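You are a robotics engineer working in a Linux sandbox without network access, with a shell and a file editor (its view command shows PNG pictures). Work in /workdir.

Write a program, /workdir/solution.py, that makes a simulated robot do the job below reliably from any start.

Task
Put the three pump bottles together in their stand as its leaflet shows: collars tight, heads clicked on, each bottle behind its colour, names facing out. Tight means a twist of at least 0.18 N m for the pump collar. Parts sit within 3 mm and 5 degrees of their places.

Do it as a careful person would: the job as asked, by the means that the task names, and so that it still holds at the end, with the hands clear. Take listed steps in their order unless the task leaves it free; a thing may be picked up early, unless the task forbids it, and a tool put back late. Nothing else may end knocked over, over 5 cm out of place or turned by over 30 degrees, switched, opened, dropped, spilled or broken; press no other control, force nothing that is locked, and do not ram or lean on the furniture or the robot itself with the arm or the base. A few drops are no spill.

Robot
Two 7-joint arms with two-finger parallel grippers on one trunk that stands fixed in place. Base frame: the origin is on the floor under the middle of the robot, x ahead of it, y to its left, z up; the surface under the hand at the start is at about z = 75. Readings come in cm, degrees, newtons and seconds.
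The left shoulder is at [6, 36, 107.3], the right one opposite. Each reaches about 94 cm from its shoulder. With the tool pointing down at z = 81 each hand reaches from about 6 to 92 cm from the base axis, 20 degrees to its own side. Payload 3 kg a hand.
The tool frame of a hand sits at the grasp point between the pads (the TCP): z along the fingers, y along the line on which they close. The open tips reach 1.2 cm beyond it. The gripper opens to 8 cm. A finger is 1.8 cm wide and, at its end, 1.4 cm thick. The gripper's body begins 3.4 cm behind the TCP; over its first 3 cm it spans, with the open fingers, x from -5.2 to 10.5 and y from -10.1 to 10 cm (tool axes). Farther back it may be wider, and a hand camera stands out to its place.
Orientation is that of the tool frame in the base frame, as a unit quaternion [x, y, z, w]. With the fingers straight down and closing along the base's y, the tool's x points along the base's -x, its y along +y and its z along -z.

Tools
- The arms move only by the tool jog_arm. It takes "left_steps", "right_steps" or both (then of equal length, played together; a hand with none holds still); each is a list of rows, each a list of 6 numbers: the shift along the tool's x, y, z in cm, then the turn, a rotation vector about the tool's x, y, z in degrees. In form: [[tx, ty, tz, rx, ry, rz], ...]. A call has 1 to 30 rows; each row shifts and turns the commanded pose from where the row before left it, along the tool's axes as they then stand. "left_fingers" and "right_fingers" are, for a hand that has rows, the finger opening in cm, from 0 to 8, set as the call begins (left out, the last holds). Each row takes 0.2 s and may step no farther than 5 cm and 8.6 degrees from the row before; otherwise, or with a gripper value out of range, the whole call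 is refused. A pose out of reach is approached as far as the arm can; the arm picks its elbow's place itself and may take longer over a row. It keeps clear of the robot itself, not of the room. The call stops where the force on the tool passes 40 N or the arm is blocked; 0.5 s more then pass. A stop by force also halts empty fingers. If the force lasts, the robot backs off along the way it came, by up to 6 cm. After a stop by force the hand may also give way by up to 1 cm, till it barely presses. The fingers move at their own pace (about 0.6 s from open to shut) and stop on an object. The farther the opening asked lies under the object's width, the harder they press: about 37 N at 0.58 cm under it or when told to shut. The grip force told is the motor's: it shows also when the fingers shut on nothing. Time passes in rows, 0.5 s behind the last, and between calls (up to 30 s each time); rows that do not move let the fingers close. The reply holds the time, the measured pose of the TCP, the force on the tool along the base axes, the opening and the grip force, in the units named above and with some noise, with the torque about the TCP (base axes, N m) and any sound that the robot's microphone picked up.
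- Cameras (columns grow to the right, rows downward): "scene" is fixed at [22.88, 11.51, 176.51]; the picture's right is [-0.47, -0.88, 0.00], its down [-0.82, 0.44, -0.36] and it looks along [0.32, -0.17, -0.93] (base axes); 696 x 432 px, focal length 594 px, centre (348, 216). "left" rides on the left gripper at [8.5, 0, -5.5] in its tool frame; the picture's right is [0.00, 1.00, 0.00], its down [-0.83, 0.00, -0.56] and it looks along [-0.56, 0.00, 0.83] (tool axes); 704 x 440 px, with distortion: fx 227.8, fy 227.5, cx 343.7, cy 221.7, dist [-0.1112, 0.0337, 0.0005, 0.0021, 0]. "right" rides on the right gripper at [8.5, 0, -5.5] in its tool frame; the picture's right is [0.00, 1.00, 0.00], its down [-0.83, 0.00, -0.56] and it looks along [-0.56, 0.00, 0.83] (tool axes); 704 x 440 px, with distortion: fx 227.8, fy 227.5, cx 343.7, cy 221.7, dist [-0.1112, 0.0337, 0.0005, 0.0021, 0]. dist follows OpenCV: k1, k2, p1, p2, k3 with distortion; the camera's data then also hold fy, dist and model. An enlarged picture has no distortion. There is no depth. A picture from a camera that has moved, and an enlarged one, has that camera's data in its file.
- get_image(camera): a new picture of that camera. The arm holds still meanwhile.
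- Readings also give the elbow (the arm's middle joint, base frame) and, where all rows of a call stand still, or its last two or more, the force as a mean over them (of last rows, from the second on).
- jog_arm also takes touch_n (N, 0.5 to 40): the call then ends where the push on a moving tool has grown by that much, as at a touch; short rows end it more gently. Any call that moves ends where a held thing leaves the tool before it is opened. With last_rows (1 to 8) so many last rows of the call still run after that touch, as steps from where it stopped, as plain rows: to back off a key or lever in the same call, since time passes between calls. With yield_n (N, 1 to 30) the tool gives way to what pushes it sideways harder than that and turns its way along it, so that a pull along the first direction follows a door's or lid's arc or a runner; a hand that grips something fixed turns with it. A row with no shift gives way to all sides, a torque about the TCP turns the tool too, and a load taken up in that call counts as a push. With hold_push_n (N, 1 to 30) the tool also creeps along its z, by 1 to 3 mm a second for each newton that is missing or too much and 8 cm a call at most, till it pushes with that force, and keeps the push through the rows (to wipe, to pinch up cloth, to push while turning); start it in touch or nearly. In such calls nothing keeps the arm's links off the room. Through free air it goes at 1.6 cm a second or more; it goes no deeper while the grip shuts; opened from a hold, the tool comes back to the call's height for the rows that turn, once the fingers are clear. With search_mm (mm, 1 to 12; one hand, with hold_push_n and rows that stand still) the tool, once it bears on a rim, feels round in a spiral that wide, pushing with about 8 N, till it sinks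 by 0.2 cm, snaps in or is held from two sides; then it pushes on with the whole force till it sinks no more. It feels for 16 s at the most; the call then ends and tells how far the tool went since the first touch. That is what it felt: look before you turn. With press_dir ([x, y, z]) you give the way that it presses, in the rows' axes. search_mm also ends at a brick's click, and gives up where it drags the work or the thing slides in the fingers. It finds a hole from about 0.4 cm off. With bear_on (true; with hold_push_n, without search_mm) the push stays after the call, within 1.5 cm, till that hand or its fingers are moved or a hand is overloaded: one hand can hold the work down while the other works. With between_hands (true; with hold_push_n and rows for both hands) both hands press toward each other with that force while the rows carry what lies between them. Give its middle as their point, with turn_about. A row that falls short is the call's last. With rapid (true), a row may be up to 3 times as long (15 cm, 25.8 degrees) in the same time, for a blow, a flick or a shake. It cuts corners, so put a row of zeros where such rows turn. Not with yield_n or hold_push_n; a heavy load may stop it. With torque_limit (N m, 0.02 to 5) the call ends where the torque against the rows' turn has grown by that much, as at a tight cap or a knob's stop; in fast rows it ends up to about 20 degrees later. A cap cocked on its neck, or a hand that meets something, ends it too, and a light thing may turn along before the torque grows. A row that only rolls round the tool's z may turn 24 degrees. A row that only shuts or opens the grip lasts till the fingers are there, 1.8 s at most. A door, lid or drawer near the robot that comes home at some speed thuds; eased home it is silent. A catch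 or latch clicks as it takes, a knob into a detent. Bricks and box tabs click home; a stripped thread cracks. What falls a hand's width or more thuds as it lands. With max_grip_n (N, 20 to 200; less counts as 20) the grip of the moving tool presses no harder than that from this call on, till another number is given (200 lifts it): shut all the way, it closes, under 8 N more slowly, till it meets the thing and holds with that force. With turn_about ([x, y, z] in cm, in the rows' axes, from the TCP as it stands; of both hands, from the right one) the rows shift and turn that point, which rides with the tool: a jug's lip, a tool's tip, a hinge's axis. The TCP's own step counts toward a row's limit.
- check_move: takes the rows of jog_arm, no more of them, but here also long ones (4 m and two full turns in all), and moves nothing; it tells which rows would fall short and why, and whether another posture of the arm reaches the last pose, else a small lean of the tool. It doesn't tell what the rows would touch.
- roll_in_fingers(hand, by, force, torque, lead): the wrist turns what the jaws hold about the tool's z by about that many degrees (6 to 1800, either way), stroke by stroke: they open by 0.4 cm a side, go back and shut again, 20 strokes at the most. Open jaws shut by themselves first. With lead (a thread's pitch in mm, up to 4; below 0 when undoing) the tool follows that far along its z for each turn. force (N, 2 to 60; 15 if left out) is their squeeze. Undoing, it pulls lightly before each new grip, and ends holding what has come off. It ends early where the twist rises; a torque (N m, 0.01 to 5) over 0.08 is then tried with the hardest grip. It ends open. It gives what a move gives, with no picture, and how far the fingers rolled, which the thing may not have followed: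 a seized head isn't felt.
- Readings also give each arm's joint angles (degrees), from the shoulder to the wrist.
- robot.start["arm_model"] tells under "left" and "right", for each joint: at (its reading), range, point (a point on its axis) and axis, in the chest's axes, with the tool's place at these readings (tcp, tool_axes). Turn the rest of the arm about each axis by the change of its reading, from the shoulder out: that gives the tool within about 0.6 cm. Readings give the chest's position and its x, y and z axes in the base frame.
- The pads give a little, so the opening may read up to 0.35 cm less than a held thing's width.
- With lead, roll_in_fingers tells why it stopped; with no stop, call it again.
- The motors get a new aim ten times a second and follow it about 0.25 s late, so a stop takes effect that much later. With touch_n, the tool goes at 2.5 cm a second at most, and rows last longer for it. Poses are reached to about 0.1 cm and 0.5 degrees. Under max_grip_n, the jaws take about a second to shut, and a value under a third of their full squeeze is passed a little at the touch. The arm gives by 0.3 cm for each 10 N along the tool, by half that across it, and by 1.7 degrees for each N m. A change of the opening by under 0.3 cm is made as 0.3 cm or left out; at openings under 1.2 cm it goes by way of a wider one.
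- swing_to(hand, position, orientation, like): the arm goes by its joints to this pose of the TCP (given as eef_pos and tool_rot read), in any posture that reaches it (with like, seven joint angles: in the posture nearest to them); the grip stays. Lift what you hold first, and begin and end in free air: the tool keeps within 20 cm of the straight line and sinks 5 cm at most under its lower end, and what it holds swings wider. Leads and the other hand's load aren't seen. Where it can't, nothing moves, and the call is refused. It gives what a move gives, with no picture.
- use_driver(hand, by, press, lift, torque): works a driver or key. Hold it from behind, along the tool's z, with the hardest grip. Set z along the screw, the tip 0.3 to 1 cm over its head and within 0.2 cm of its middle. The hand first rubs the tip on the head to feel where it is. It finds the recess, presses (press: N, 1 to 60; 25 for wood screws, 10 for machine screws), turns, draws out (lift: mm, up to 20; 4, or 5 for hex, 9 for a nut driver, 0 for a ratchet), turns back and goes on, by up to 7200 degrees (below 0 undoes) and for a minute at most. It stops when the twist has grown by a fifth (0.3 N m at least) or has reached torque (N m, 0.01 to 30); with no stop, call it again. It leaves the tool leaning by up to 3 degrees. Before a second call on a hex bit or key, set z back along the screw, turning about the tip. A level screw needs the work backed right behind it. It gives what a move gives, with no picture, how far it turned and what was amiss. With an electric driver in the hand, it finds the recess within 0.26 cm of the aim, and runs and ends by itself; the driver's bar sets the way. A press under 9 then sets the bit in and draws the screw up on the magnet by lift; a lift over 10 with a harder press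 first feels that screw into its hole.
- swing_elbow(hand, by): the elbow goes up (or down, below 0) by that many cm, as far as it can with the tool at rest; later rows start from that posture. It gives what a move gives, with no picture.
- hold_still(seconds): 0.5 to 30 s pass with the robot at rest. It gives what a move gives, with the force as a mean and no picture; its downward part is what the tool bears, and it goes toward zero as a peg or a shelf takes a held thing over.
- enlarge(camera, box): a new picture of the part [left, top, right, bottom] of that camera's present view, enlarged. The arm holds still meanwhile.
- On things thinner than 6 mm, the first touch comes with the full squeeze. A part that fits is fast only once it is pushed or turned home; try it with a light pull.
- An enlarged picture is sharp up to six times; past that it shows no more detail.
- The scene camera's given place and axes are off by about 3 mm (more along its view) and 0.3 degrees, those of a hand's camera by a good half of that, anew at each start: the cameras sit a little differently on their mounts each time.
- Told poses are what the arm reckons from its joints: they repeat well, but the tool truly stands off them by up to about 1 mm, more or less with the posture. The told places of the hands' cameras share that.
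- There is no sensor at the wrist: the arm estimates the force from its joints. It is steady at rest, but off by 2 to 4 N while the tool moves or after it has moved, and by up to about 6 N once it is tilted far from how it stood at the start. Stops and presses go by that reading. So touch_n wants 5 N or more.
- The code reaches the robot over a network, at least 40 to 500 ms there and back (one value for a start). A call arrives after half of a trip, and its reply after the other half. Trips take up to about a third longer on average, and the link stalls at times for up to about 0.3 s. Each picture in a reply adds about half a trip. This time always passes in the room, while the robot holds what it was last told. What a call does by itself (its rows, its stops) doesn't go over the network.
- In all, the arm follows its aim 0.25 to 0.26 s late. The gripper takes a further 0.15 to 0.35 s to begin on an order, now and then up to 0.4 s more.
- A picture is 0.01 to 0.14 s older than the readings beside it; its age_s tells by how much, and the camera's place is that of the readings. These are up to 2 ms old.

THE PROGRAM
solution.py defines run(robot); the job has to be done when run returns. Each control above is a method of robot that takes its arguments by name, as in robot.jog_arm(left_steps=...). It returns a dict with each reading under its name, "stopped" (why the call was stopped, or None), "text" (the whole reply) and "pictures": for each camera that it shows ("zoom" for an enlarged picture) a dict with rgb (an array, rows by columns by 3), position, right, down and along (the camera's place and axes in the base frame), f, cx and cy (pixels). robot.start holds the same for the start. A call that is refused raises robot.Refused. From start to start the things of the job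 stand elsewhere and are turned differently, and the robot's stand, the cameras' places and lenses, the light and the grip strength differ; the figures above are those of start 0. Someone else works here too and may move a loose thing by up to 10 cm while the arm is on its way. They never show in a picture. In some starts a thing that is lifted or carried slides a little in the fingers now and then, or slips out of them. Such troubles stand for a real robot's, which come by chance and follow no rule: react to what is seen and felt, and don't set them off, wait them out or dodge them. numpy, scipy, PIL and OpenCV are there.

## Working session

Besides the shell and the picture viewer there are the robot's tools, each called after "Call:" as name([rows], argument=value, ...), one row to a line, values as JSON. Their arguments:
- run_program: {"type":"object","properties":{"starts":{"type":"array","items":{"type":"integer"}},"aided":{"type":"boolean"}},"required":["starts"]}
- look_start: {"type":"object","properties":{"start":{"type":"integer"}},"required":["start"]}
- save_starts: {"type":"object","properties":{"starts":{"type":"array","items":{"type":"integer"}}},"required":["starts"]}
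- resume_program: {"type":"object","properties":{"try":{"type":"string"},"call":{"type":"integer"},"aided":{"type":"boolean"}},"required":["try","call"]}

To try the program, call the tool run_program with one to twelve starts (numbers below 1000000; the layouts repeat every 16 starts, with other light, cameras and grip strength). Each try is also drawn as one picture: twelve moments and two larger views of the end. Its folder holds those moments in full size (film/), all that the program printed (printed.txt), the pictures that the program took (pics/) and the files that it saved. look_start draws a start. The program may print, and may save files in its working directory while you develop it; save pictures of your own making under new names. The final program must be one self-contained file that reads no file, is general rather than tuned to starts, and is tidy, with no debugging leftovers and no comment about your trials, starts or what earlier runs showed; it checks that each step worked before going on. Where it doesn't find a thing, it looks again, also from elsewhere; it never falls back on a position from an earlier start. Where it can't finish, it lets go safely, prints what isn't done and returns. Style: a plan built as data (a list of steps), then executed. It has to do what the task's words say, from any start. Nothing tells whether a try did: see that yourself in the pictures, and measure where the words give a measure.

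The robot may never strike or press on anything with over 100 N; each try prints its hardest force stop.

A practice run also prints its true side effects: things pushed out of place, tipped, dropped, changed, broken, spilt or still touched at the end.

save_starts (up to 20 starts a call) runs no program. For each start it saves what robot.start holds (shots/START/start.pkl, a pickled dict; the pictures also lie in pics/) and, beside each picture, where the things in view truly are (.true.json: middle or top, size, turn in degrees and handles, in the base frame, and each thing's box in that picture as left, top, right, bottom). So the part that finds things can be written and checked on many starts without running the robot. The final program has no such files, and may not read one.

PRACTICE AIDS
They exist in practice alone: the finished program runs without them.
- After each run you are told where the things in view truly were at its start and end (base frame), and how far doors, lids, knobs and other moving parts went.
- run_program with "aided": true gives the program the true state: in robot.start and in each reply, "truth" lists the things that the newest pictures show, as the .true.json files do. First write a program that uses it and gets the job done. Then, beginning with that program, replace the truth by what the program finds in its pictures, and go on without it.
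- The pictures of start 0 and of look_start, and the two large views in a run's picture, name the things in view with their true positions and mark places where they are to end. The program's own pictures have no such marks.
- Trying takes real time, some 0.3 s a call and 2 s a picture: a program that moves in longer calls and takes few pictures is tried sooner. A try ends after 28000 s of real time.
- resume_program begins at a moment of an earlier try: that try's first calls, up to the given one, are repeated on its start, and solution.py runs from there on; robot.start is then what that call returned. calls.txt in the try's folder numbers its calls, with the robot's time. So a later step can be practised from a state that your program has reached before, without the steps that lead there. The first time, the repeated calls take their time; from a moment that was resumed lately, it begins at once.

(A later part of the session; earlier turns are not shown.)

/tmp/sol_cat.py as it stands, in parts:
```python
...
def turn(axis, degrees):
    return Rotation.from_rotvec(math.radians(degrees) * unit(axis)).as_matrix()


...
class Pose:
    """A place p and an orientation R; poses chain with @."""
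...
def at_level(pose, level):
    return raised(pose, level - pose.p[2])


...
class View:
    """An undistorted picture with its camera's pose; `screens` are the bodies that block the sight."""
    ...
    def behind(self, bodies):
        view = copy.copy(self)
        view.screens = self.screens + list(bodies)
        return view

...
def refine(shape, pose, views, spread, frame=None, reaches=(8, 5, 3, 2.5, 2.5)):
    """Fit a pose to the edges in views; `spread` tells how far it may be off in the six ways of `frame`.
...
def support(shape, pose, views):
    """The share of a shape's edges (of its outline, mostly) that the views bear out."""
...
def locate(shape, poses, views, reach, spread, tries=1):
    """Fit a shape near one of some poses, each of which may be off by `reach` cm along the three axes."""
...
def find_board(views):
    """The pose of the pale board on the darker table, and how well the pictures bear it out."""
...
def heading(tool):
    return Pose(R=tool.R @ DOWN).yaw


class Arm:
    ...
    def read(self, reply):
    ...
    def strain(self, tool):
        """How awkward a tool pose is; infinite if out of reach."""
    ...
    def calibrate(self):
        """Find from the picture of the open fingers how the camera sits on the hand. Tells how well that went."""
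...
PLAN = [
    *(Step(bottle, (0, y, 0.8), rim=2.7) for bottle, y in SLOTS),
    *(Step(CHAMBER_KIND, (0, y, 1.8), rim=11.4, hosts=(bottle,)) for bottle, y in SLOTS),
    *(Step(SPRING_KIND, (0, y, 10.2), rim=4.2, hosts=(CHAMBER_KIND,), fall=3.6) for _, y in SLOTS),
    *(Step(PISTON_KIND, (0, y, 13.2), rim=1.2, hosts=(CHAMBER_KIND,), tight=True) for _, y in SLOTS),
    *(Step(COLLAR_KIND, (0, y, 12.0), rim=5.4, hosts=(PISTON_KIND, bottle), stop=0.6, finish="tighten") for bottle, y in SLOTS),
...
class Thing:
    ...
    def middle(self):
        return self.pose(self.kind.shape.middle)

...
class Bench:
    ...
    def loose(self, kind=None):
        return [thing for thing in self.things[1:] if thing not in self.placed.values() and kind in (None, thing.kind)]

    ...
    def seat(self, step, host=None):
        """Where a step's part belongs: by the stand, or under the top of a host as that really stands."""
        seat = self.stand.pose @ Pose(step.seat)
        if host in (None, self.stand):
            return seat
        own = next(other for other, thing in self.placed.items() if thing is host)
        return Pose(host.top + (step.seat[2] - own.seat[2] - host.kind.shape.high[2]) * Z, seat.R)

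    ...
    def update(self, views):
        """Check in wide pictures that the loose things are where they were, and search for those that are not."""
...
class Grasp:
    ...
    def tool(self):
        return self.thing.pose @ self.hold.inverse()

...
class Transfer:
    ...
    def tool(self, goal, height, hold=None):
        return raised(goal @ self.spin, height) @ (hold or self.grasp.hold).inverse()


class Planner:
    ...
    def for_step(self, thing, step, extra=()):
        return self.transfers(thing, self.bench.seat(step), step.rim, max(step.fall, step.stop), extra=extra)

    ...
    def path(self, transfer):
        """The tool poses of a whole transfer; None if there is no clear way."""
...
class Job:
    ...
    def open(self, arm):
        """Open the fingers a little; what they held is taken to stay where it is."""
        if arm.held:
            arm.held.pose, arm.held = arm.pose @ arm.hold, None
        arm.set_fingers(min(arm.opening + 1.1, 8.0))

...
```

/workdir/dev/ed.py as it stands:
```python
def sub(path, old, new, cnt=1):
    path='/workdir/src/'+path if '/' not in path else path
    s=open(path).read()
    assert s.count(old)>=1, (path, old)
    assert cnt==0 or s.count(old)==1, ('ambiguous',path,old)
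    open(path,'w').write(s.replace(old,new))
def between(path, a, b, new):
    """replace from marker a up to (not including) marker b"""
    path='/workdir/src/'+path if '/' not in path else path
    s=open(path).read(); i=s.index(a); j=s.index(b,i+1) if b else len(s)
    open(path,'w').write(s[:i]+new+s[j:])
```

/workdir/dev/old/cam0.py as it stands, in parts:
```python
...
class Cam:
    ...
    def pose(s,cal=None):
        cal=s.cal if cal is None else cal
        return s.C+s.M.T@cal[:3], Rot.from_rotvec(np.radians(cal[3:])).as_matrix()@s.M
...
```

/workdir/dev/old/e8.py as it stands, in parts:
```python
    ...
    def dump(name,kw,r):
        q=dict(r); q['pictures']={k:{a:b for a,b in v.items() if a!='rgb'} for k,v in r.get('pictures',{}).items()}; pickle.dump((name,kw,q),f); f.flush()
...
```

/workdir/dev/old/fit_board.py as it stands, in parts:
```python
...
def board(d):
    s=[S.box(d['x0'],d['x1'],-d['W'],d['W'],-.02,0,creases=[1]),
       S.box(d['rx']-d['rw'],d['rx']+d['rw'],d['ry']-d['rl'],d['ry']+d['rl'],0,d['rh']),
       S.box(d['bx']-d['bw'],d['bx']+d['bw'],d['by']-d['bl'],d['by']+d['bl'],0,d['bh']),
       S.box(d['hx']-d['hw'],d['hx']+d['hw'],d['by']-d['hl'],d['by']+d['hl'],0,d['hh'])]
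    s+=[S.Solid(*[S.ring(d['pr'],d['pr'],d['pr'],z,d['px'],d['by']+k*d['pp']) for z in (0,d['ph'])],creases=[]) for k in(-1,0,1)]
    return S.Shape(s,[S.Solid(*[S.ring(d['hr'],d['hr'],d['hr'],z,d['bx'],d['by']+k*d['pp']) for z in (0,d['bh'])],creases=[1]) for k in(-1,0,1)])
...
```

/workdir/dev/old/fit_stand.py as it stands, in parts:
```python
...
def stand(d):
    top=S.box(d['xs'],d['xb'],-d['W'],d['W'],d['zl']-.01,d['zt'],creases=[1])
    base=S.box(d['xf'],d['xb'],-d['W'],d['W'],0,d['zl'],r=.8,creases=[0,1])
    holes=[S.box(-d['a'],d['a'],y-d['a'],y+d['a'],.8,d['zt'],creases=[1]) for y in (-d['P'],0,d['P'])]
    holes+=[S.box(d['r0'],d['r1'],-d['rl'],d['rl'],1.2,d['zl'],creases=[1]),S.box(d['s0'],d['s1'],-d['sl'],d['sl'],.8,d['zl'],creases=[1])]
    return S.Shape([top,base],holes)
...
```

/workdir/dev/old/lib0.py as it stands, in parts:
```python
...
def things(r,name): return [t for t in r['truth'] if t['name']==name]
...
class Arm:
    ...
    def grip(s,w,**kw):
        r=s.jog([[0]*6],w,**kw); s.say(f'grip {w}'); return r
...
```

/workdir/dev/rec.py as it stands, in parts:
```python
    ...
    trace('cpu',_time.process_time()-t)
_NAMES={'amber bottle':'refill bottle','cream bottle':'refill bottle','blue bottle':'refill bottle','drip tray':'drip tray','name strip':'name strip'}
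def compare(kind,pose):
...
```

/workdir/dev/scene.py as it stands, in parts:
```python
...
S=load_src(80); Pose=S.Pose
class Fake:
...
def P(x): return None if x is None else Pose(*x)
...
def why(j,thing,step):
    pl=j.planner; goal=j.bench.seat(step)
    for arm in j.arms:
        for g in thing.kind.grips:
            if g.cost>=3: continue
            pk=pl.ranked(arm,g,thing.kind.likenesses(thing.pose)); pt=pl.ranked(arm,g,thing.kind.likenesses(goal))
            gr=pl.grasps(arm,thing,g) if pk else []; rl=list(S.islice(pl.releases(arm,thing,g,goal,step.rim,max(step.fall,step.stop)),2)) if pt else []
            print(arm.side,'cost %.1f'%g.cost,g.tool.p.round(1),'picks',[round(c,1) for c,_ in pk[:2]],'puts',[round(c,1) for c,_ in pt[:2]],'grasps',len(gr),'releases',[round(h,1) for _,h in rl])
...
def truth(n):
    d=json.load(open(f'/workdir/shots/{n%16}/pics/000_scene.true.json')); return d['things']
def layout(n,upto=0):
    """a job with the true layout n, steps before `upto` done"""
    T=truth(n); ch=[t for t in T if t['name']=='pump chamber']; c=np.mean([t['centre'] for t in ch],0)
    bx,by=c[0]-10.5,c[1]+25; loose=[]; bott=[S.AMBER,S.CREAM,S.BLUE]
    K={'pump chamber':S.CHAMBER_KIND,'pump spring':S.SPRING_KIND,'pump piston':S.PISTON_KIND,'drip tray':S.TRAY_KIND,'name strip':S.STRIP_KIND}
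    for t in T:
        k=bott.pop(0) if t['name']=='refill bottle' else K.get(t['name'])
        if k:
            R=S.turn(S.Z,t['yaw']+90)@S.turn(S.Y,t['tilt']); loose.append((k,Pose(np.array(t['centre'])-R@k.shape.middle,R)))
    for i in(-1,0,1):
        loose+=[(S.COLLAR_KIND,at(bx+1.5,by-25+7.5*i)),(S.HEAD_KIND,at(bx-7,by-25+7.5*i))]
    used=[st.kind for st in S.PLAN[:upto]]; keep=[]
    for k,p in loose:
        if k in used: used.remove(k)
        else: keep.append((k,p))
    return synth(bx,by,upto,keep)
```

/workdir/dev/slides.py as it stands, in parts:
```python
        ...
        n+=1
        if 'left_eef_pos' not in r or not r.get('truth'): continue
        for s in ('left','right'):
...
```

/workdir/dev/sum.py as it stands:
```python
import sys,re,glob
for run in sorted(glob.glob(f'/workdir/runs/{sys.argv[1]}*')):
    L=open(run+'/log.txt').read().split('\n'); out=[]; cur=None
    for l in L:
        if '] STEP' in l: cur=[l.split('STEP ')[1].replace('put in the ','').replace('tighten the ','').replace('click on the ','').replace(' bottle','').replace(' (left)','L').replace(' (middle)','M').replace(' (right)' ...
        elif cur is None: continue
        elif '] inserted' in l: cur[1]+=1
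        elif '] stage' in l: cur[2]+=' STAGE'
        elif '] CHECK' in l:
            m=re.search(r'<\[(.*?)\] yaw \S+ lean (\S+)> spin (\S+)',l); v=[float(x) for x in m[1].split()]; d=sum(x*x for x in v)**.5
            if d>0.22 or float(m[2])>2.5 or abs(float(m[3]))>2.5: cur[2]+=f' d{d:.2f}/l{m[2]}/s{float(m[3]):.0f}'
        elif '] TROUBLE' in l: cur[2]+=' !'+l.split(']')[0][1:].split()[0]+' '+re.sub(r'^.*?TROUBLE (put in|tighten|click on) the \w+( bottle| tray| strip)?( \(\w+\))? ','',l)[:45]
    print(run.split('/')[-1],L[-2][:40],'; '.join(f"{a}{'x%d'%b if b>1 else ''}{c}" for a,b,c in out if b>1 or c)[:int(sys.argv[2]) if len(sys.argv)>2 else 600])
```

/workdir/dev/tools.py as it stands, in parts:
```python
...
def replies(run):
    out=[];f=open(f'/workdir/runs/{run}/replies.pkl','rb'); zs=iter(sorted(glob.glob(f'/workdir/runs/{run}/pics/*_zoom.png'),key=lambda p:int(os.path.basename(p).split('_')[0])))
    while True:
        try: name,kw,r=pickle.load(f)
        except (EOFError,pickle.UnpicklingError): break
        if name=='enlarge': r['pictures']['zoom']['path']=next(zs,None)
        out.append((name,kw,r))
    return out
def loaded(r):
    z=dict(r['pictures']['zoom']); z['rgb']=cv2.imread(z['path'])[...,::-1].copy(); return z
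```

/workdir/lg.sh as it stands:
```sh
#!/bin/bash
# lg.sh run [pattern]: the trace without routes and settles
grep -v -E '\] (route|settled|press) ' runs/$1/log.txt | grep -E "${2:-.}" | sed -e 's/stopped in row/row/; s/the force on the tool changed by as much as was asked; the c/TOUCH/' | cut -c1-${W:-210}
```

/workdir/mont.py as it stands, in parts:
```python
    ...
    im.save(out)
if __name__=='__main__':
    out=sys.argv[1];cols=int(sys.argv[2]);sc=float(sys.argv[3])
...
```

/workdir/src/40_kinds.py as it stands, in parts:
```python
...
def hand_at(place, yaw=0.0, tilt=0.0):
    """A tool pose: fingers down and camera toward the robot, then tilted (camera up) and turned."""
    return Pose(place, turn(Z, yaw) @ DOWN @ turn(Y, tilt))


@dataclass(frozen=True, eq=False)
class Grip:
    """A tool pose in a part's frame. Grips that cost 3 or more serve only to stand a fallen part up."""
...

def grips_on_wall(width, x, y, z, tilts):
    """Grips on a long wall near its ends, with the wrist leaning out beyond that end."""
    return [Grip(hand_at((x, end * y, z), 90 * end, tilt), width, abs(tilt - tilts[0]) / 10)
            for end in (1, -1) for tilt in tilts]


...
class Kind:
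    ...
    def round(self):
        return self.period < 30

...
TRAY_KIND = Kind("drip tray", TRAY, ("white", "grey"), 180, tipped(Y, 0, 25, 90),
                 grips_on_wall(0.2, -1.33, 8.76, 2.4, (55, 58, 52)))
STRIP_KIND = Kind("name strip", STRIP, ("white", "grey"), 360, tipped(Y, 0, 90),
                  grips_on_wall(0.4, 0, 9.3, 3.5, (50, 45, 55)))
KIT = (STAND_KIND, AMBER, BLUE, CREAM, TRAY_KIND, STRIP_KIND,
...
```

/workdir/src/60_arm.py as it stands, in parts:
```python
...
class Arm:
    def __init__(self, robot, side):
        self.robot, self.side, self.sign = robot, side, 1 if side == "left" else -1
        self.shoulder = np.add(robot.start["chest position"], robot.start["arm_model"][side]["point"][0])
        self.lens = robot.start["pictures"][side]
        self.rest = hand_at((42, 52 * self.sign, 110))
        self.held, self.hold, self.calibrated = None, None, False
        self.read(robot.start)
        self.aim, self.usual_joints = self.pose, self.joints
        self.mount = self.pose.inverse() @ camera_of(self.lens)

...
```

```bash
cd /workdir; cat > /tmp/e.py <<'E'
from ed import *
between('40_kinds.py','def grips_on_wall','@dataclass(frozen=True, eq=False)\nclass Kind','''def grips_on_wall(width, x, z, tilts, palm):
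    """Grips on a long wall near its ends, with the hand leaning out so that its body begins at y = `palm`."""
    return [Grip(hand_at((x, end * (palm - turn(X, tilt)[1] @ (0, -1.9, -3.4)), z), 90 * end, tilt), width, abs(tilt - tilts[0]) / 10)
            for end in (1, -1) for tilt in tilts]


''')
sub('40_kinds.py','grips_on_wall(0.2, -1.33, 8.76, 2.4, (55, 58, 52))','grips_on_wall(0.2, -1.33, 2.48, (55, 52, 57), 10.42)')
sub('40_kinds.py','grips_on_wall(0.4, 0, 9.3, 3.5, (50, 45, 55))','grips_on_wall(0.4, 0, 3.5, (50, 45, 55), 10.7)')
E
./py /tmp/e.py; cat > /tmp/t1.py <<'E'
from scene import *
import time
print([g.tool.p for g in S.TRAY_KIND.grips[:3]+S.STRIP_KIND.grips[:3]])
for n in range(16):
    j=layout(n,18); out=[]
    for k in (18,19):
        step=S.PLAN[k]; th=j.bench.loose(step.kind)[0]
        t=time.time(); got=None
        for i,tr in enumerate(S.islice(j.planner.for_step(th,step),30)):
            p=j.planner.path(tr)
            if p: got='#%d %s c%.1f o%.1f h%.1f s%.1f/%.1f hd%.0f/%.0f'%(i,tr.grasp.arm.side,tr.grasp.grip.cost,tr.grasp.opening,tr.height,tr.grasp.arm.strain(tr.grasp.tool),tr.grasp.arm.strain(p[-1]),S.heading(tr.grasp.tool),S.heading(p[-1])); break
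        out.append(f'{th.pose.p[:2].round()} y{th.pose.yaw:.0f} l{th.pose.lean:.0f} {got} {time.time()-t:.1f}s')
        th.pose=j.bench.seat(step); j.bench.placed[step]=th
    print(n,j.bench.stand.pose.p[:2].round(),*out)
E
./py /tmp/t1.py
```

```text
[array([-1.33 ,  8.725,  2.48 ]), array([-1.33 ,  8.911,  2.48 ]), array([-1.33 ,  8.603,  2.48 ]), array([0.   , 9.317, 3.5  ]), array([0.   , 9.639, 3.5  ]), array([0.   , 9.005, 3.5  ])]
0 [64. -9.] [ 46. -10.] y36 l0 #0 right c0.0 o1.8 h0.0 s0.5/0.4 hd126/-90 0.2s [44. 16.] y0 l0 #0 left c0.0 o2.0 h0.0 s0.4/0.7 hd90/90 0.1s
1 [74. -9.] [54. -6.] y30 l0 None 0.2s [54. 16.] y0 l0 #0 left c0.0 o2.0 h0.0 s0.4/0.7 hd90/90 0.1s
2 [59. -4.] [42. -1.] y-172 l0 #0 right c0.0 o1.8 h0.0 s0.7/0.4 hd-82/-90 0.1s [38. 21.] y0 l0 #0 left c0.0 o2.0 h0.0 s0.4/0.8 hd90/90 0.1s
3 [64. -4.] [44. -6.] y40 l0 #0 right c0.0 o1.8 h0.0 s0.6/0.4 hd130/-90 0.2s [44. 21.] y0 l0 #0 left c0.0 o2.0 h0.0 s0.4/0.4 hd90/90 0.1s
4 [ 74. -14.] [ 50. -19.] y-1 l0 #0 right c0.0 o1.8 h0.0 s0.4/0.4 hd89/-90 0.2s [54. 11.] y0 l0 #0 left c0.0 o2.0 h0.0 s0.4/0.9 hd90/90 0.1s
5 [59.  1.] [35. -3.] y-5 l0 #0 left c0.0 o1.8 h0.0 s0.6/1.4 hd-95/-90 0.1s [38. 26.] y0 l0 #0 left c0.0 o2.0 h0.0 s0.4/0.5 hd90/90 0.1s
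6 [74.  1.] [56.  1.] y0 l0 #0 right c0.0 o1.8 h0.0 s0.7/0.5 hd-90/-90 0.1s [54. 26.] y0 l0 #0 left c0.0 o2.0 h0.0 s0.4/0.6 hd90/90 0.1s
7 [59.  1.] [39. -0.] y-14 l0 #0 left c0.0 o1.8 h0.0 s0.6/1.4 hd-104/-90 0.1s [38. 26.] y0 l0 #0 left c0.0 o2.0 h0.0 s0.4/0.5 hd90/90 0.1s
8 [69. -9.] [ 56. -13.] y4 l0 #0 right c0.0 o1.8 h0.0 s0.4/0.4 hd-86/-90 0.1s [48. 16.] y0 l0 #0 left c0.0 o2.0 h0.0 s0.4/0.6 hd90/90 0.1s
9 [ 64. -14.] [ 44. -18.] y-157 l0 #0 right c0.0 o1.8 h0.0 s0.5/0.4 hd113/-90 0.2s [44. 11.] y0 l0 #0 left c0.0 o2.0 h0.0 s0.4/1.0 hd90/90 0.1s
10 [54. -4.] [36. -4.] y0 l0 #0 right c0.0 o1.8 h0.0 s1.8/0.5 hd-90/90 0.2s [34. 21.] y0 l0 #0 left c0.0 o2.0 h0.0 s0.4/1.3 hd90/90 0.1s
11 [54.  1.] [39.  3.] y-170 l0 #0 left c0.0 o1.8 h0.0 s0.4/0.9 hd-80/-90 0.2s [34. 26.] y0 l0 #0 left c0.0 o2.0 h0.0 s0.4/0.6 hd-90/-90 0.1s
12 [59. -4.] [39. -8.] y167 l0 #0 right c0.0 o1.8 h0.0 s0.3/0.4 hd77/-90 0.3s [38. 21.] y0 l0 #0 left c0.0 o2.0 h0.0 s0.4/0.8 hd90/90 0.1s
13 [59. -4.] [41. -7.] y-28 l0 #0 left c0.0 o1.8 h0.0 s0.7/1.1 hd-118/90 0.2s [38. 21.] y0 l0 #0 left c0.0 o2.0 h0.0 s0.4/0.8 hd90/90 0.1s
14 [64.  1.] [40.  1.] y9 l0 #0 right c0.0 o1.8 h0.0 s1.0/0.4 hd-81/-90 0.1s [44. 26.] y0 l0 #0 left c0.0 o2.0 h0.0 s0.4/0.4 hd90/90 0.1s
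15 [59. -4.] [33. -7.] y3 l26 None 0.0s [38. 21.] y0 l0 #0 left c0.0 o2.0 h0.0 s0.4/0.8 hd90/90 0.1s
```

```bash
cd /workdir; cat > /tmp/t1.py <<'E'
from scene import *
for n,k in ((1,18),):
    j=layout(n,k); step=S.PLAN[k]; th=j.bench.loose(step.kind)[0]; print('---',n,step); why(j,th,step)
print([t for t in truth(15) if t['name']=='drip tray'])
E
./py /tmp/t1.py; python3 - <<'E'
import cv2,json
im=cv2.imread('/workdir/shots/15/pics/000_scene.png'); im2=cv2.imread('/workdir/shots/15/pics/000_right.png')
cv2.imwrite('/workdir/v/a.png',cv2.vconcat([cv2.resize(im[216:432,200:548],(1044,648),interpolation=cv2.INTER_CUBIC)]))
E
```

```text
--- 1 put in the drip tray
left cost 0.0 [-1.3  8.7  2.5] picks [] puts [np.float64(0.6)] grasps 0 releases [np.float64(0.0)]
left cost 0.3 [-1.3  8.9  2.5] picks [] puts [np.float64(0.7)] grasps 0 releases [np.float64(0.0)]
left cost 0.2 [-1.3  8.6  2.5] picks [] puts [np.float64(0.6)] grasps 0 releases [np.float64(0.0)]
left cost 0.0 [-1.3 -8.7  2.5] picks [] puts [np.float64(0.7)] grasps 0 releases []
left cost 0.3 [-1.3 -8.9  2.5] picks [] puts [np.float64(0.8)] grasps 0 releases []
left cost 0.2 [-1.3 -8.6  2.5] picks [] puts [np.float64(0.7)] grasps 0 releases []
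right cost 0.0 [-1.3  8.7  2.5] picks [np.float64(0.3), np.float64(0.5)] puts [np.float64(0.5)] grasps 0 releases []
right cost 0.3 [-1.3  8.9  2.5] picks [np.float64(0.3), np.float64(0.5)] puts [np.float64(0.5)] grasps 0 releases []
right cost 0.2 [-1.3  8.6  2.5] picks [np.float64(0.3), np.float64(0.5)] puts [np.float64(0.5)] grasps 0 releases []
right cost 0.0 [-1.3 -8.7  2.5] picks [np.float64(0.2), np.float64(0.5)] puts [np.float64(0.4)] grasps 1 releases [np.float64(0.0)]
right cost 0.3 [-1.3 -8.9  2.5] picks [np.float64(0.2), np.float64(0.5)] puts [np.float64(0.4)] grasps 0 releases [np.float64(0.0)]
right cost 0.2 [-1.3 -8.6  2.5] picks [np.float64(0.2), np.float64(0.5)] puts [np.float64(0.4)] grasps 0 releases [np.float64(0.0)]
[{'name': 'drip tray', 'centre': [33.4, -6.6, 76.6], 'size': [19.0, 2.8, 1.7], 'yaw': -87.0, 'tilt': 26, 'foot_top_z': [75.0, 78.2], 'box': [417, 258, 430, 278]}]
```

View /workdir/v/a.png

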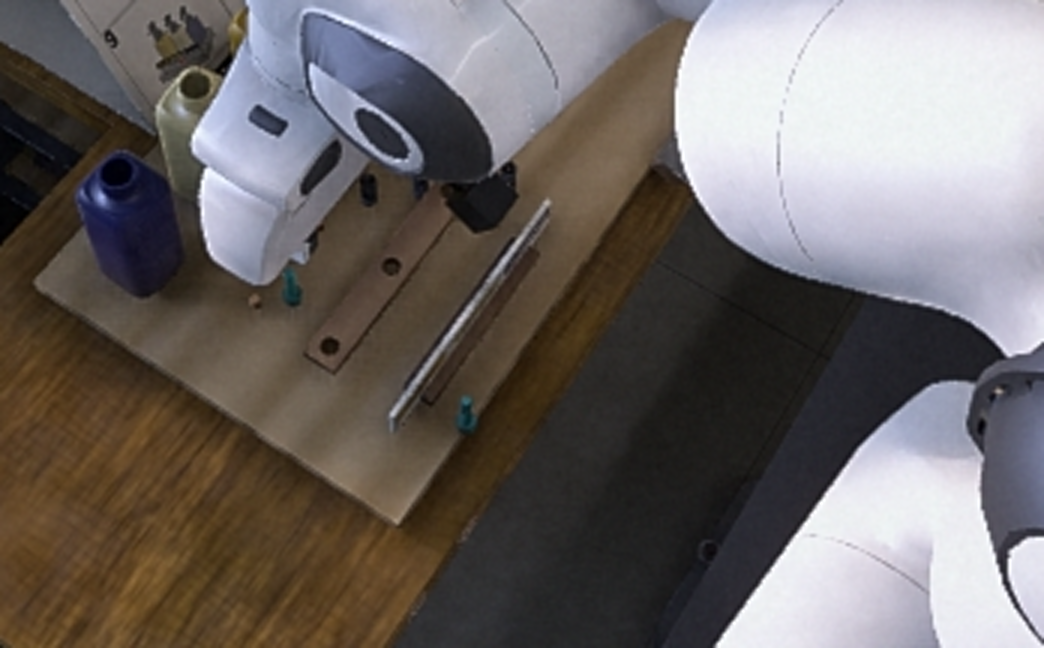

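```bash
cd /workdir; python3 dev/sum.py 022 700; W=230 ./lg.sh 022_start42 'spring|chamber' | sed -n 30,62p
```

```text
022_start32 [1144 p248 1577s] cpu 164.51 collarL d0.40/l0.9/s0; collarM d0.22/l0.8/s0; collarR !728 the blue bottle is not where it was; headL d0.33/l0.2/s-0; headM d0.38/l0.8/s-0; headR d0.25/l0.3/s0; drip tray !990 neither hand can take the drip tray; drip tray !1007 neither hand can take the drip tray; drip tray !1041 neither hand can take the drip tray; drip tray !1075 neither hand can take the drip tray; drip tray !1109 neither hand can take the drip tray; drip tray !1143 neither hand can take the drip tray
022_start33 [360 p105 553s] cpu 86.17 cream !86 the left arm stopped: stopped in row 3 (left ; cream !122 there is no clear way for the left arm; cream !181 there is no clear way for the left arm; cream !235 there is no clear way for the left arm; cream !292 there is no clear way for the left arm; cream !348 there is no clear way for the left arm
022_start34 [1116 p235 1767s] cpu 161.58 springMx2; collarR d0.24/l0.1/s-2; headL d0.23/l0.2/s0; headM d0.34/l0.3/s0; headR d0.27/l0.9/s0; drip tray !962 neither hand can take the drip tray; drip tray !979 neither hand can take the drip tray; drip tray !1013 neither hand can take the drip tray; drip tray !1047 neither hand can take the drip tray; drip tray !1081 neither hand can take the drip tray; drip tray !1115 neither hand can take the drip tray
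022_start36 [1127 p239 1686s] cpu 159.38 chamberM !234 the chamber is not seen in its place; collarL d0.23/l0.7/s-1; headL d0.44/l0.7/s-0; headM d0.41/l0.6/s-0; headR d0.31/l0.4/s0; drip tray !980 neither hand can take the drip tray; drip tray !997 neither hand can take the drip tray; drip tray !1029 neither hand can take the drip tray; drip tray !1061 neither hand can take the drip tray; drip tray !1093 neither hand can take the drip tray; drip tray !1125 neither hand can take the drip tray
022_start37 [1146 p239 1577s] cpu 153.90 collarL d0.34/l0.8/s0; collarRx2; headM d0.22/l0.6/s-0; headR d0.34/l0.3/s-6 d0.22/l0.2/s0; drip tray !992 neither hand can take the drip tray; drip tray !1009 neither hand can take the drip tray; drip tray !1043 neither hand can take the drip tray; drip tray !1077 neither hand can take the drip tray; drip tray !1111 neither hand can take the drip tray; drip tray !1145 neither hand can take the drip tray
022_start39 [520 p156 725s] cpu 145.29 springLx3; springR !365 neither hand can take the spring; springR !383 neither hand can take the spring; springR !417 neither hand can take the spring; springR !451 neither hand can take the spring; springR !485 neither hand can take the spring; springR !519 neither hand can take the spring
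022_start40 [901 p211 1291s] cpu 162.82 amber STAGE; collarL !595 the collar is not where it was; collarL d0.39/l0.6/s0; collarR !746 neither hand can take the collar; collarR !764 neither hand can take the collar; collarR !798 neither hand can take the collar; collarR !832 neither hand can take the collar; collarR !866 neither hand can take the collar; collarR !900 neither hand can take the collar
022_start42 [775 p156 1103s] cpu 101.96 amber STAGE; chamberRx2; springRx6 !500 the spring would not go in; collarL !767 the left arm fell short; collarL !769 the left arm fell short; collarL !770 the left arm fell short; collarL !771 the left arm fell short; collarL !772 the left arm fell short; collarL !773 the left arm fell short
[311 p67 477s] transfer spring <[37.56 22.15 76.06] yaw 0.0 lean 0.0> right cost 0.00 open 2.84 height 2.80
[319 p69 489s] relocated spring <[37.6  22.28 76.18] yaw 0.0 lean 0.5> moved [0.04 0.12 0.12] [0.97 0.99] [vs truth [-0.01 -0.02 -0.02] yaw 202 tilt 0]
[327 p69 501s] gripped spring 1.13 [-0.2 -0.2  1. ]
[337 p73 511s] hold spring kept [-0.09 -0.04  0.07] 1.70 slid [-0.06 -0.03 -0.02] 4.78 [0.96 0.96] [vs truth [ 0.    0.03 -0.02] yaw 200 tilt 2]
[337 p73 511s] relocated chamber <[53.68  3.42 77.84] yaw -0.4 lean 0.4> moved [ 0.02 -0.01 -0.1 ] [0.73 0.82] [vs truth [-0.05 -0.06 -0.16] yaw 0 tilt 0]
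[344 p73 523s] inserted spring height 2.81 end 2.80 [-0.7  0.6  0.6] [vs truth [ 0.05 -0.02 -0.05] yaw 200 tilt 0]
[352 p75 531s] relocated chamber <[53.59  3.41 77.97] yaw -0.4 lean 0.3> moved [-0.09 -0.01  0.13] [0.88 0.91] [vs truth [-0.09 -0.07 -0.03] yaw 0 tilt 0]
[352 p75 531s] CHECK put in the spring (left) <[0. 0. 0.] yaw -0.0 lean 0.0> spin 0.00
[352 p75 531s] STEP put in the spring (middle)
[353 p75 531s] transfer spring <[28.51  6.22 74.92] yaw 0.0 lean 0.0> right cost 0.00 open 2.84 height 2.80
[363 p77 544s] relocated spring <[28.49  6.16 74.93] yaw 0.0 lean 0.5> moved [-0.02 -0.06  0.01] [0.96 0.98] [vs truth [-0.02 -0.03 -0.07] yaw 219 tilt 0]
[368 p77 552s] gripped spring 1.15 [-0.5  1.  -0.1]
[378 p81 564s] hold spring kept [-0.16 -0.01 -0.02] 1.91 slid [-0.13 -0.01 -0.08] 4.47 [0.99 0.99] [vs truth [-0.   -0.05 -0.1 ] yaw 202 tilt 1]
[378 p81 564s] relocated chamber <[53.51 -4.03 77.9 ] yaw -0.4 lean 0.1> moved [-0.1   0.07 -0.13] [0.57 0.58] [vs truth [-0.17 -0.03 -0.1 ] yaw 1 tilt 0]
[385 p81 575s] inserted spring height 2.74 end 2.80 [-1.3  0.9  0.8] [vs truth [ 0.06  0.01 -0.06] yaw 202 tilt 1]
[393 p83 583s] relocated chamber <[53.63 -4.1  77.96] yaw -0.4 lean 0.1> moved [ 0.12 -0.07  0.06] [0.82 0.88] [vs truth [ 0.03  0.01 -0.04] yaw 1 tilt 0]
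[393 p83 583s] CHECK put in the spring (middle) <[0. 0. 0.] yaw -15.0 lean 0.0> spin 0.00
[393 p83 583s] STEP put in the spring (right)
[394 p83 583s] transfer spring <[29.97 -2.83 76.09] yaw 0.0 lean 0.0> right cost 0.50 open 2.84 height 2.50
[402 p85 594s] relocated spring <[30.2  -2.79 75.8 ] yaw 0.0 lean 0.3> moved [ 0.22  0.04 -0.29] [1.   0.92] [vs truth [ 0.2  0.  -0.4] yaw 31 tilt 0]
[409 p85 604s] gripped spring 1.18 [-0.5 -0.3  0.4]
[419 p89 615s] hold spring kept [ 0.02 -0.04 -0.01] 1.13 slid [ 0.03 -0.04 -0.02] 1.07 [0.94 0.95] [vs truth [ 0.24 -0.06 -0.34] yaw 30 tilt 1]
[419 p89 615s] relocated chamber <[ 53.48 -11.53  78.02] yaw -0.4 lean 0.3> moved [-0.02 -0.02  0.04] [0.94 0.96] [vs truth [ 0.01 -0.01  0.02] yaw 0 tilt 0]
[426 p89 626s] inserted spring height 3.80 end 2.50 [-1.1  0.8  1.3] [vs truth [ 0.26  0.02 -0.38] yaw 30 tilt 1]
[435 p93 634s] hold spring kept [ 0.01  0.   -0.  ] 0.12 slid [ 0.09  0.01 -0.1 ] 1.18 [0.96 0.95] [vs truth [ 0.2  -0.05 -0.38] yaw 30 tilt 2]
[435 p93 634s] relocated chamber <[ 53.5  -11.63  77.91] yaw -0.4 lean 0.1> moved [ 0.01 -0.1  -0.11] [0.56 0.55] [vs truth [-0.1  -0.14 -0.09] yaw 0 tilt 0]
[442 p93 646s] inserted spring height 3.92 end 2.50 [ 0.1 -0.3  0.7] [vs truth [ 0.26  0.02 -0.37] yaw 30 tilt 1]
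[451 p97 654s] hold spring kept [ 0.01  0.01 -0.  ] 0.11 slid [ 0.11  0.01 -0.11] 1.29 [0.97 0.97] [vs truth [ 0.24 -0.01 -0.33] yaw 30 tilt 1]
[451 p97 654s] relocated chamber <[ 53.37 -11.48  78.26] yaw -0.4 lean 0.1> moved [-0.12  0.15  0.35] [0.95 0.78] [vs truth [-0.23  0.03  0.26] yaw 0 tilt 0]
[458 p97 666s] inserted spring height 3.58 end 2.50 [0.1 0.9 2.3] [vs truth [ 0.26 -0.05 -0.36] yaw 30 tilt 1]
[467 p101 674s] hold spring kept [ 0.02  0.   -0.01] 0.39 slid [ 0.01 -0.    0.  ] 0.40 [0.97 0.97] [vs truth [ 0.22 -0.04 -0.36] yaw 30 tilt 1]
[467 p101 674s] relocated chamber <[ 53.5  -11.56  78.01] yaw -0.4 lean 0.3> moved [ 0.13 -0.08 -0.25] [0.94 0.96] [vs truth [-0.08 -0.03  0.01] yaw 0 tilt 0]
[470 p101 680s] inserted spring height 3.86 end 2.50 [-0.6  0.8  1.1] [vs truth [ 0.26  0.01 -0.33] yaw 30 tilt 1]
```

```bash
cd /workdir; for r in 32 36; do W=200 ./lg.sh 022_start$r '.' | grep -B3 -E 'CHECK (click|tighten)' | grep -v '^--' | sed -e 's/^\[[0-9]* p\([0-9]*\) [0-9]*s\]/p\1/; s/relocated //' | grep -v twist | tail -n 20; done
```

```text
p126 stand <[63.69 -9.04 76.09] yaw -0.1 lean 0.3> moved [-0.01  0.12 -0.02] [0.95 0.95] 
p126 cream bottle <[63.67 -9.05 76.92] yaw 0.1 lean 0.1> moved [-0.14 -0.13  0.02] [0.   0.92] [vs truth [-0.03 -0.06 -0.08] yaw 0 tilt 0]
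p126 collar <[63.67 -9.06 88.04] yaw -0.1 lean 0.6> moved [ 0.08 -0.2  -0.05] [0.72 0.86] 
p126 CHECK tighten the collar (middle) <[ 0.08 -0.2  -0.05] yaw 0.0 lean 0.8> spin 0.05
p152 stand <[63.7  -9.03 76.11] yaw -0.1 lean 0.3> moved [-0.06  0.05 -0.01] [0.97 0.97] 
p152 blue bottle <[ 63.63 -16.46  76.92] yaw 0.5 lean 0.2> moved [ 0.08 -0.08 -0.01] [0.   0.83] [vs truth [-0.09 -0.07 -0.08] yaw 0 tilt 0]
p152 collar <[ 63.69 -16.48  88.06] yaw -0.1 lean 0.6> moved [-0.03  0.01 -0.07] [0.69 0.84] 
p152 CHECK tighten the collar (right) <[-0.03  0.01 -0.07] yaw -0.0 lean 0.8> spin 0.37
p158 short right [63.52 -1.8  96.77] for [63.7  -1.65 97.25] 0.11 [31.3 26.3 -0.5 97.6 -0.3 55.4 31.5]
p160 collar <[63.6  -1.68 87.86] yaw -15.1 lean 0.2> moved [-0.03 -0.02 -0.16] [0.93 0.94] [vs truth [ 0.   -0.08 -0.34] yaw -23 tilt 0]
p160 head <[63.65 -1.68 92.53] yaw -0.6 lean 0.5> moved [0.05 0.01 0.32] [0.94 0.91] [vs truth [-0.   -0.06 -0.13] yaw 0 tilt 1]
p160 CHECK click on the head (left) <[0.06 0.01 0.32] yaw -0.5 lean 0.2> spin -0.47
p166 short right [63.62 -9.22 96.76] for [63.73 -9.12 97.26] 0.28 [ 28.1  20.8  -3.4 106.3   1.3  52.3  24.4]
p168 collar <[63.66 -9.09 87.78] yaw -0.1 lean 0.3> moved [ 0.01  0.   -0.25] [0.89 0.92] 
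p168 head <[63.61 -9.13 92.5 ] yaw -0.1 lean 1.0> moved [-0.06 -0.02  0.37] [0.9 0.9] 
p168 CHECK click on the head (middle) <[-0.06 -0.02  0.37] yaw -0.0 lean 0.8> spin -0.04
p174 short right [ 63.43 -16.53  96.84] for [ 63.63 -16.43  97.29] 0.73 [ 46.3  18.4 -29.2 112.9  10.7  51.1  11. ]
p176 collar <[ 63.69 -16.47  87.95] yaw -0.1 lean 0.4> moved [ 0.05  0.02 -0.11] [0.85 0.9 ] 
p176 head <[ 63.68 -16.52  92.55] yaw -0.0 lean 0.1> moved [-0.02 -0.03  0.25] [0.92 0.91] 
p176 CHECK click on the head (right) <[-0.02 -0.03  0.25] yaw 0.1 lean 0.3> spin 0.08
p138 stand <[ 73.67 -14.04  76.1 ] yaw -0.4 lean 0.6> moved [ 0.04  0.06 -0.05] [0.97 0.97] 
p138 cream bottle <[ 73.56 -13.95  76.93] yaw -0.3 lean 0.3> moved [-0.06 -0.02 -0.09] [0.   0.94] [vs truth [-0.03 -0.02 -0.07] yaw 0 tilt 0]
p138 collar <[ 73.57 -13.9   88.07] yaw -0.4 lean 0.4> moved [-0.13 -0.   -0.15] [0.83 0.9 ] 
p138 CHECK tighten the collar (middle) <[-0.13 -0.   -0.15] yaw 0.0 lean 0.7> spin -0.86
p147 stand <[ 73.7  -13.99  76.07] yaw -0.3 lean 0.5> moved [ 0.03  0.05 -0.02] [0.97 0.97] 
p147 blue bottle <[ 73.55 -21.43  76.9 ] yaw -0.3 lean 0.4> moved [-0.03  0.01 -0.03] [0.   0.96] [vs truth [-0.11 -0.   -0.1 ] yaw 270 tilt 0]
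p147 collar <[ 73.61 -21.4   88.06] yaw -0.3 lean 0.6> moved [ 0.01  0.06 -0.06] [0.66 0.84] 
p147 CHECK tighten the collar (right) <[ 0.01  0.06 -0.06] yaw -0.0 lean 0.7> spin 1.05
p153 short right [73.5  -6.71 96.32] for [73.7  -6.6  97.03] 0.77 [20.4 39.8  4.4 76.1 -3.7 63.9 25.7]
p155 collar <[73.63 -6.59 87.77] yaw -15.3 lean 0.2> moved [-0.   -0.   -0.03] [0.88 0.91] [vs truth [ 0.03  0.01 -0.43] yaw -26 tilt 0]
p155 head <[73.66 -6.63 92.56] yaw -0.7 lean 0.9> moved [ 0.04 -0.03  0.44] [0.92 0.92] [vs truth [-0.   -0.01 -0.11] yaw 0 tilt 1]
p155 CHECK click on the head (left) <[ 0.04 -0.04  0.44] yaw -0.3 lean 0.7> spin -0.34
p161 short right [ 73.35 -13.96  96.75] for [ 73.59 -13.93  97.32] 0.72 [13.2 33.8  6.2 85.8 -3.9 60.2 20.4]
p163 collar <[ 73.58 -13.91  87.9 ] yaw -0.3 lean 0.3> moved [ 0.02  0.04 -0.18] [0.8  0.87] 
p163 head <[ 73.45 -13.95  92.64] yaw -0.5 lean 0.2> moved [-0.13 -0.03  0.39] [0.92 0.8 ] 
p163 CHECK click on the head (middle) <[-0.13 -0.03  0.39] yaw -0.2 lean 0.6> spin -0.16
p169 short right [ 73.43 -21.43  96.78] for [ 73.51 -21.38  97.33] 0.62 [10.4 29.9  2.3 92.  -2.2 57.2 13.8]
p171 collar <[ 73.65 -21.44  87.86] yaw -0.3 lean 0.2> moved [ 0.09 -0.04 -0.23] [0.84 0.89] 
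p171 head <[ 73.6  -21.39  92.51] yaw -0.2 lean 0.4> moved [-0.05  0.06  0.3 ] [0.89 0.88] 
p171 CHECK click on the head (right) <[-0.05  0.05  0.3 ] yaw 0.1 lean 0.4> spin 0.09
```

```bash
cd /workdir; cat > dev/cases.py <<'E'
from scene import *
def load(run):
    R=replies(run); Z=[r for n,k,r in R if n=='enlarge']; out=[];h=open(f'/workdir/runs/{run}/cases.pkl','rb')
    while True:
        try: c=pickle.load(h); c['Z']=Z; c['run']=run; out.append(c)
        except Exception: return out
def bodies(L): return [(eval(n,vars(S)),P(p)) for n,p in L]
def views(c): return [S.View(loaded(c['Z'][v['index']-1]),P(v['camera']),bodies(v['screens'])) for v in c['views']]
KINDS={k.name:k for k in S.KIT}
_N={'amber bottle':'refill bottle','cream bottle':'refill bottle','blue bottle':'refill bottle','drip tray':'drip tray','name strip':'name strip'}
def true_of(c,pose):
    kind=KINDS[c['kind']]; m=pose(kind.shape.middle); tt=[t for t in c['truth'] or [] if t['name']==_N.get(kind.name,'pump '+kind.name)]
    if not tt: return None
    t=min(tt,key=lambda t:np.linalg.norm(m-t['centre'])); return t if np.linalg.norm(m-t['centre'])<1.5 else None
E
cat > /tmp/t3.py <<'E'
from cases import *
import collections,time
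def fit(kind,start,vs,reach,level,lean,sz):
    spin=0 if kind.round else 3
    pose=S.locate(kind.shape,[start],vs,(reach,reach,level),(0.3,0.3,sz,lean,lean,spin),tries=4)
    if pose.lean<5:
        pose=S.refine(kind.shape,Pose(pose.p,S.turn(S.Z,pose.yaw)),vs,(0.2,0.2,min(sz,0.2),0.7,0.7,spin),reaches=(5,3,2.5))
    return pose
res=collections.defaultdict(list)
for run in sys.argv[1:]:
    for c in load(run):
        if c['what']!='relocate' or c['caller']=='check': continue
        kind=KINDS[c['kind']]; p0=P(c['pose']); t=true_of(c,p0)
        if not t or t['tilt']>4: continue
        vs=[v.behind(bodies(c['others'])) for v in views(c)]; kw=dict(reach=.5,level=.25,lean=4.); kw.update(c['kw'])
        a=fit(kind,p0,vs,kw['reach'],kw['level'],kw['lean'],0.3)
        b=fit(kind,S.at_level(p0,t['centre'][2]-kind.shape.middle[2]-0.04),vs,kw['reach'],0,kw['lean'],0.04)
        res[c['caller'],kind.name.split()[-1]].append(np.r_[a(kind.shape.middle)-t['centre'],b(kind.shape.middle)-t['centre'],S.support(kind.shape,a,vs),S.support(kind.shape,b,vs)])
pickle.dump(dict(res),open(f'/tmp/res_{sys.argv[1]}.pkl','wb'))
E
(./py /tmp/t3.py 022_start32 022_start34 022_start39 022_start42 &  ./py /tmp/t3.py 022_start36 022_start37 022_start40; wait); cat > /tmp/t4.py <<'E'
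import pickle,numpy as np,collections
np.set_printoptions(precision=2,suppress=True,linewidth=200)
R=collections.defaultdict(list)
for f in('32','36'):
    for k,v in pickle.load(open(f'/tmp/res_022_start{f}.pkl','rb')).items(): R[k]+=v
for k,v in sorted(R.items()):
    v=np.array(v); print(k,len(v),'mean',v[:,:6].mean(0),'sd',v[:,:6].std(0),'max',np.abs(v[:,:6]).max(0),'minq',v[:,6:].min(0))
E
python3 /tmp/t4.py
```

```text
('find_hosts', 'bottle') 39 mean [-0.06 -0.02 -0.03 -0.07 -0.01 -0.03] sd [0.09 0.11 0.06 0.09 0.11 0.04] max [0.33 0.42 0.15 0.39 0.4  0.13] minq [0.48 0.48]
('find_hosts', 'chamber') 47 mean [-0.1  -0.   -0.04 -0.1  -0.   -0.02] sd [0.05 0.05 0.09 0.05 0.06 0.04] max [0.23 0.14 0.26 0.21 0.15 0.12] minq [0.55 0.54]
('find_hosts', 'collar') 4 mean [-0.06 -0.01 -0.25 -0.07 -0.01 -0.12] sd [0.   0.04 0.1  0.03 0.04 0.03] max [0.06 0.07 0.4  0.12 0.07 0.15] minq [0.9  0.87]
('find_hosts', 'piston') 29 mean [-0.1  -0.    0.04 -0.09 -0.   -0.03] sd [0.06 0.05 0.13 0.05 0.05 0.03] max [0.25 0.12 0.51 0.19 0.12 0.09] minq [0.58 0.87]
('take', 'bottle') 21 mean [ 0.01 -0.01 -0.06  0.01 -0.01 -0.06] sd [0.05 0.02 0.04 0.06 0.01 0.04] max [0.18 0.04 0.14 0.26 0.04 0.14] minq [0.77 0.76]
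('take', 'chamber') 21 mean [-0.07 -0.01 -0.03 -0.07 -0.01 -0.04] sd [0.03 0.05 0.04 0.02 0.05 0.03] max [0.13 0.11 0.12 0.13 0.11 0.11] minq [0.63 0.63]
('take', 'collar') 6 mean [-0.04 -0.02 -0.1  -0.04 -0.03 -0.1 ] sd [0.04 0.03 0.06 0.04 0.03 0.06] max [0.09 0.08 0.17 0.08 0.08 0.17] minq [0.83 0.83]
('take', 'head') 4 mean [ 0.   -0.02  0.03  0.02 -0.02  0.  ] sd [0.02 0.03 0.04 0.05 0.03 0.06] max [0.04 0.06 0.1  0.1  0.06 0.1 ] minq [0.94 0.94]
('take', 'piston') 19 mean [-0.03 -0.01 -0.04 -0.03 -0.01 -0.04] sd [0.03 0.04 0.03 0.03 0.04 0.03] max [0.1  0.08 0.1  0.1  0.08 0.09] minq [0.85 0.86]
('take', 'spring') 21 mean [-0.   -0.01 -0.14 -0.04 -0.01 -0.06] sd [0.07 0.04 0.11 0.04 0.04 0.04] max [0.2  0.09 0.4  0.1  0.09 0.2 ] minq [0.92 0.94]
```

```bash
cd /workdir; cat > dev/t_search.py <<'E'
"""re-run the first survey of some runs offline and compare with the truth"""
from cases import *
import time
def survey_views(run,first=4,count=8):
    R=replies(run); fake=Fake(); fake.start=R[0][2]
    for k in('left','right'): fake.start['pictures'][k]['rgb']=np.zeros((440,704,3))
    j=S.Job(fake); out=[]; n=0
    for name,kw,r in R[1:]:
        if name=='enlarge':
            arm=j.arms[kw['camera']=='right']; pic=loaded(r); n+=1
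            class Rb:
                def enlarge(s,**k): return {'pictures':{'zoom':pic}}
            arm.robot=Rb()
            if n<=first and not arm.calibrated: arm.calibrated=arm.calibrate(); continue
            out.append((n,arm.enlarge((0,0,1,1)),r.get('truth')))
            if n>=first+count: break
        elif 'left_eef_pos' in r:
            for a in j.arms: a.read(r)
    j.bench.board=S.find_board([v for n,v,_ in out if n<=4])[0]
    return j,[v for n,v,_ in out if n>first]
def report(j,n):
    T=list(truth(n)); bad=[]
    for th in j.bench.things[1:]:
        if not th.pose: bad.append(f'{th.kind.name} MISSING'); continue
        tt=[t for t in T if t['name']==cases_N.get(th.kind.name,'pump '+th.kind.name)]
        if not tt or th.kind.name in('collar','head'): continue
        t=min(tt,key=lambda t:np.linalg.norm(th.middle-t['centre'])); e=th.middle-t['centre']
        if np.linalg.norm(e)>0.45 or abs(th.pose.lean-t['tilt'])>8: bad.append(f"{th.kind.name} {th.middle.round(1)} err {e.round(1)} lean {th.pose.lean:.0f}/{t['tilt']}")
    return bad
from cases import _N as cases_N
if __name__=='__main__':
  for run in sys.argv[1:]:
    j,vs=survey_views(run); t=time.time(); j.bench.update(vs)
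    print(run,'board',j.bench.board.p.round(2),f'{time.time()-t:.0f}s',*report(j,int(run.split('start')[1])),sep=' | ',flush=True)
E
ls runs | tr '\n' ' '; (./py dev/t_search.py 022_start{32,33,34,36} & ./py dev/t_search.py 022_start{37,39,40,42}; wait)
```

```text
002_start4 003_start8 004_start0 005_start0 006_start8 007_start8 008_start2 009_start2 010_start2 011_start2 012_start2 013_start8 014_start2 015_start2 016_start2 017_start0 018_start16 018_start17 018_start19 018_start21 018_start22 018_start23 018_start25 018_start26 018_start28 018_start29 018_start30 018_start31 019_start32 019_start34 020_start32 020_start34 021_start32 021_start33 021_start34 021_start36 022_start32 022_start33 022_start34 022_start36 022_start37 022_start39 022_start40 022_start42 022_start32 | board | [55.39 -8.99 76.23] | 25s
022_start37 | board | [50.47  1.04 76.22] | 26s | drip tray [35.  -3.3 77.6] err [-0.2  0.   0.6] lean 44/0
022_start39 | board | [50.47  1.06 76.24] | 24s | spring [39.2 25.5 76.8] err [ 3.  -3.5 -0.9] lean 89/0
022_start33 | board | [65.45 -9.02 76.27] | 24s | name strip [ 44.7 -59.8  75.5] err [ -8.8 -75.8  -2.1] lean 102/0 | spring [54.3 16.1 76.9] err [-8.2  1.8 -0.8] lean 89/0
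022_start40 | board | [60.47 -8.86 76.2 ] | 26s | drip tray [ 56.2 -13.1  76.9] err [-0.1 -0.1 -0.1] lean 9/0
022_start34 | board | [50.42 -3.99 76.29] | 26s
022_start36 | board | [ 65.38 -14.1   76.27] | 26s
022_start42 | board | [45.51 -4.11 76.24] | 27s | drip tray [35.7 -4.1 76.8] err [-0.3 -0.1 -0.2] lean 10/0
```

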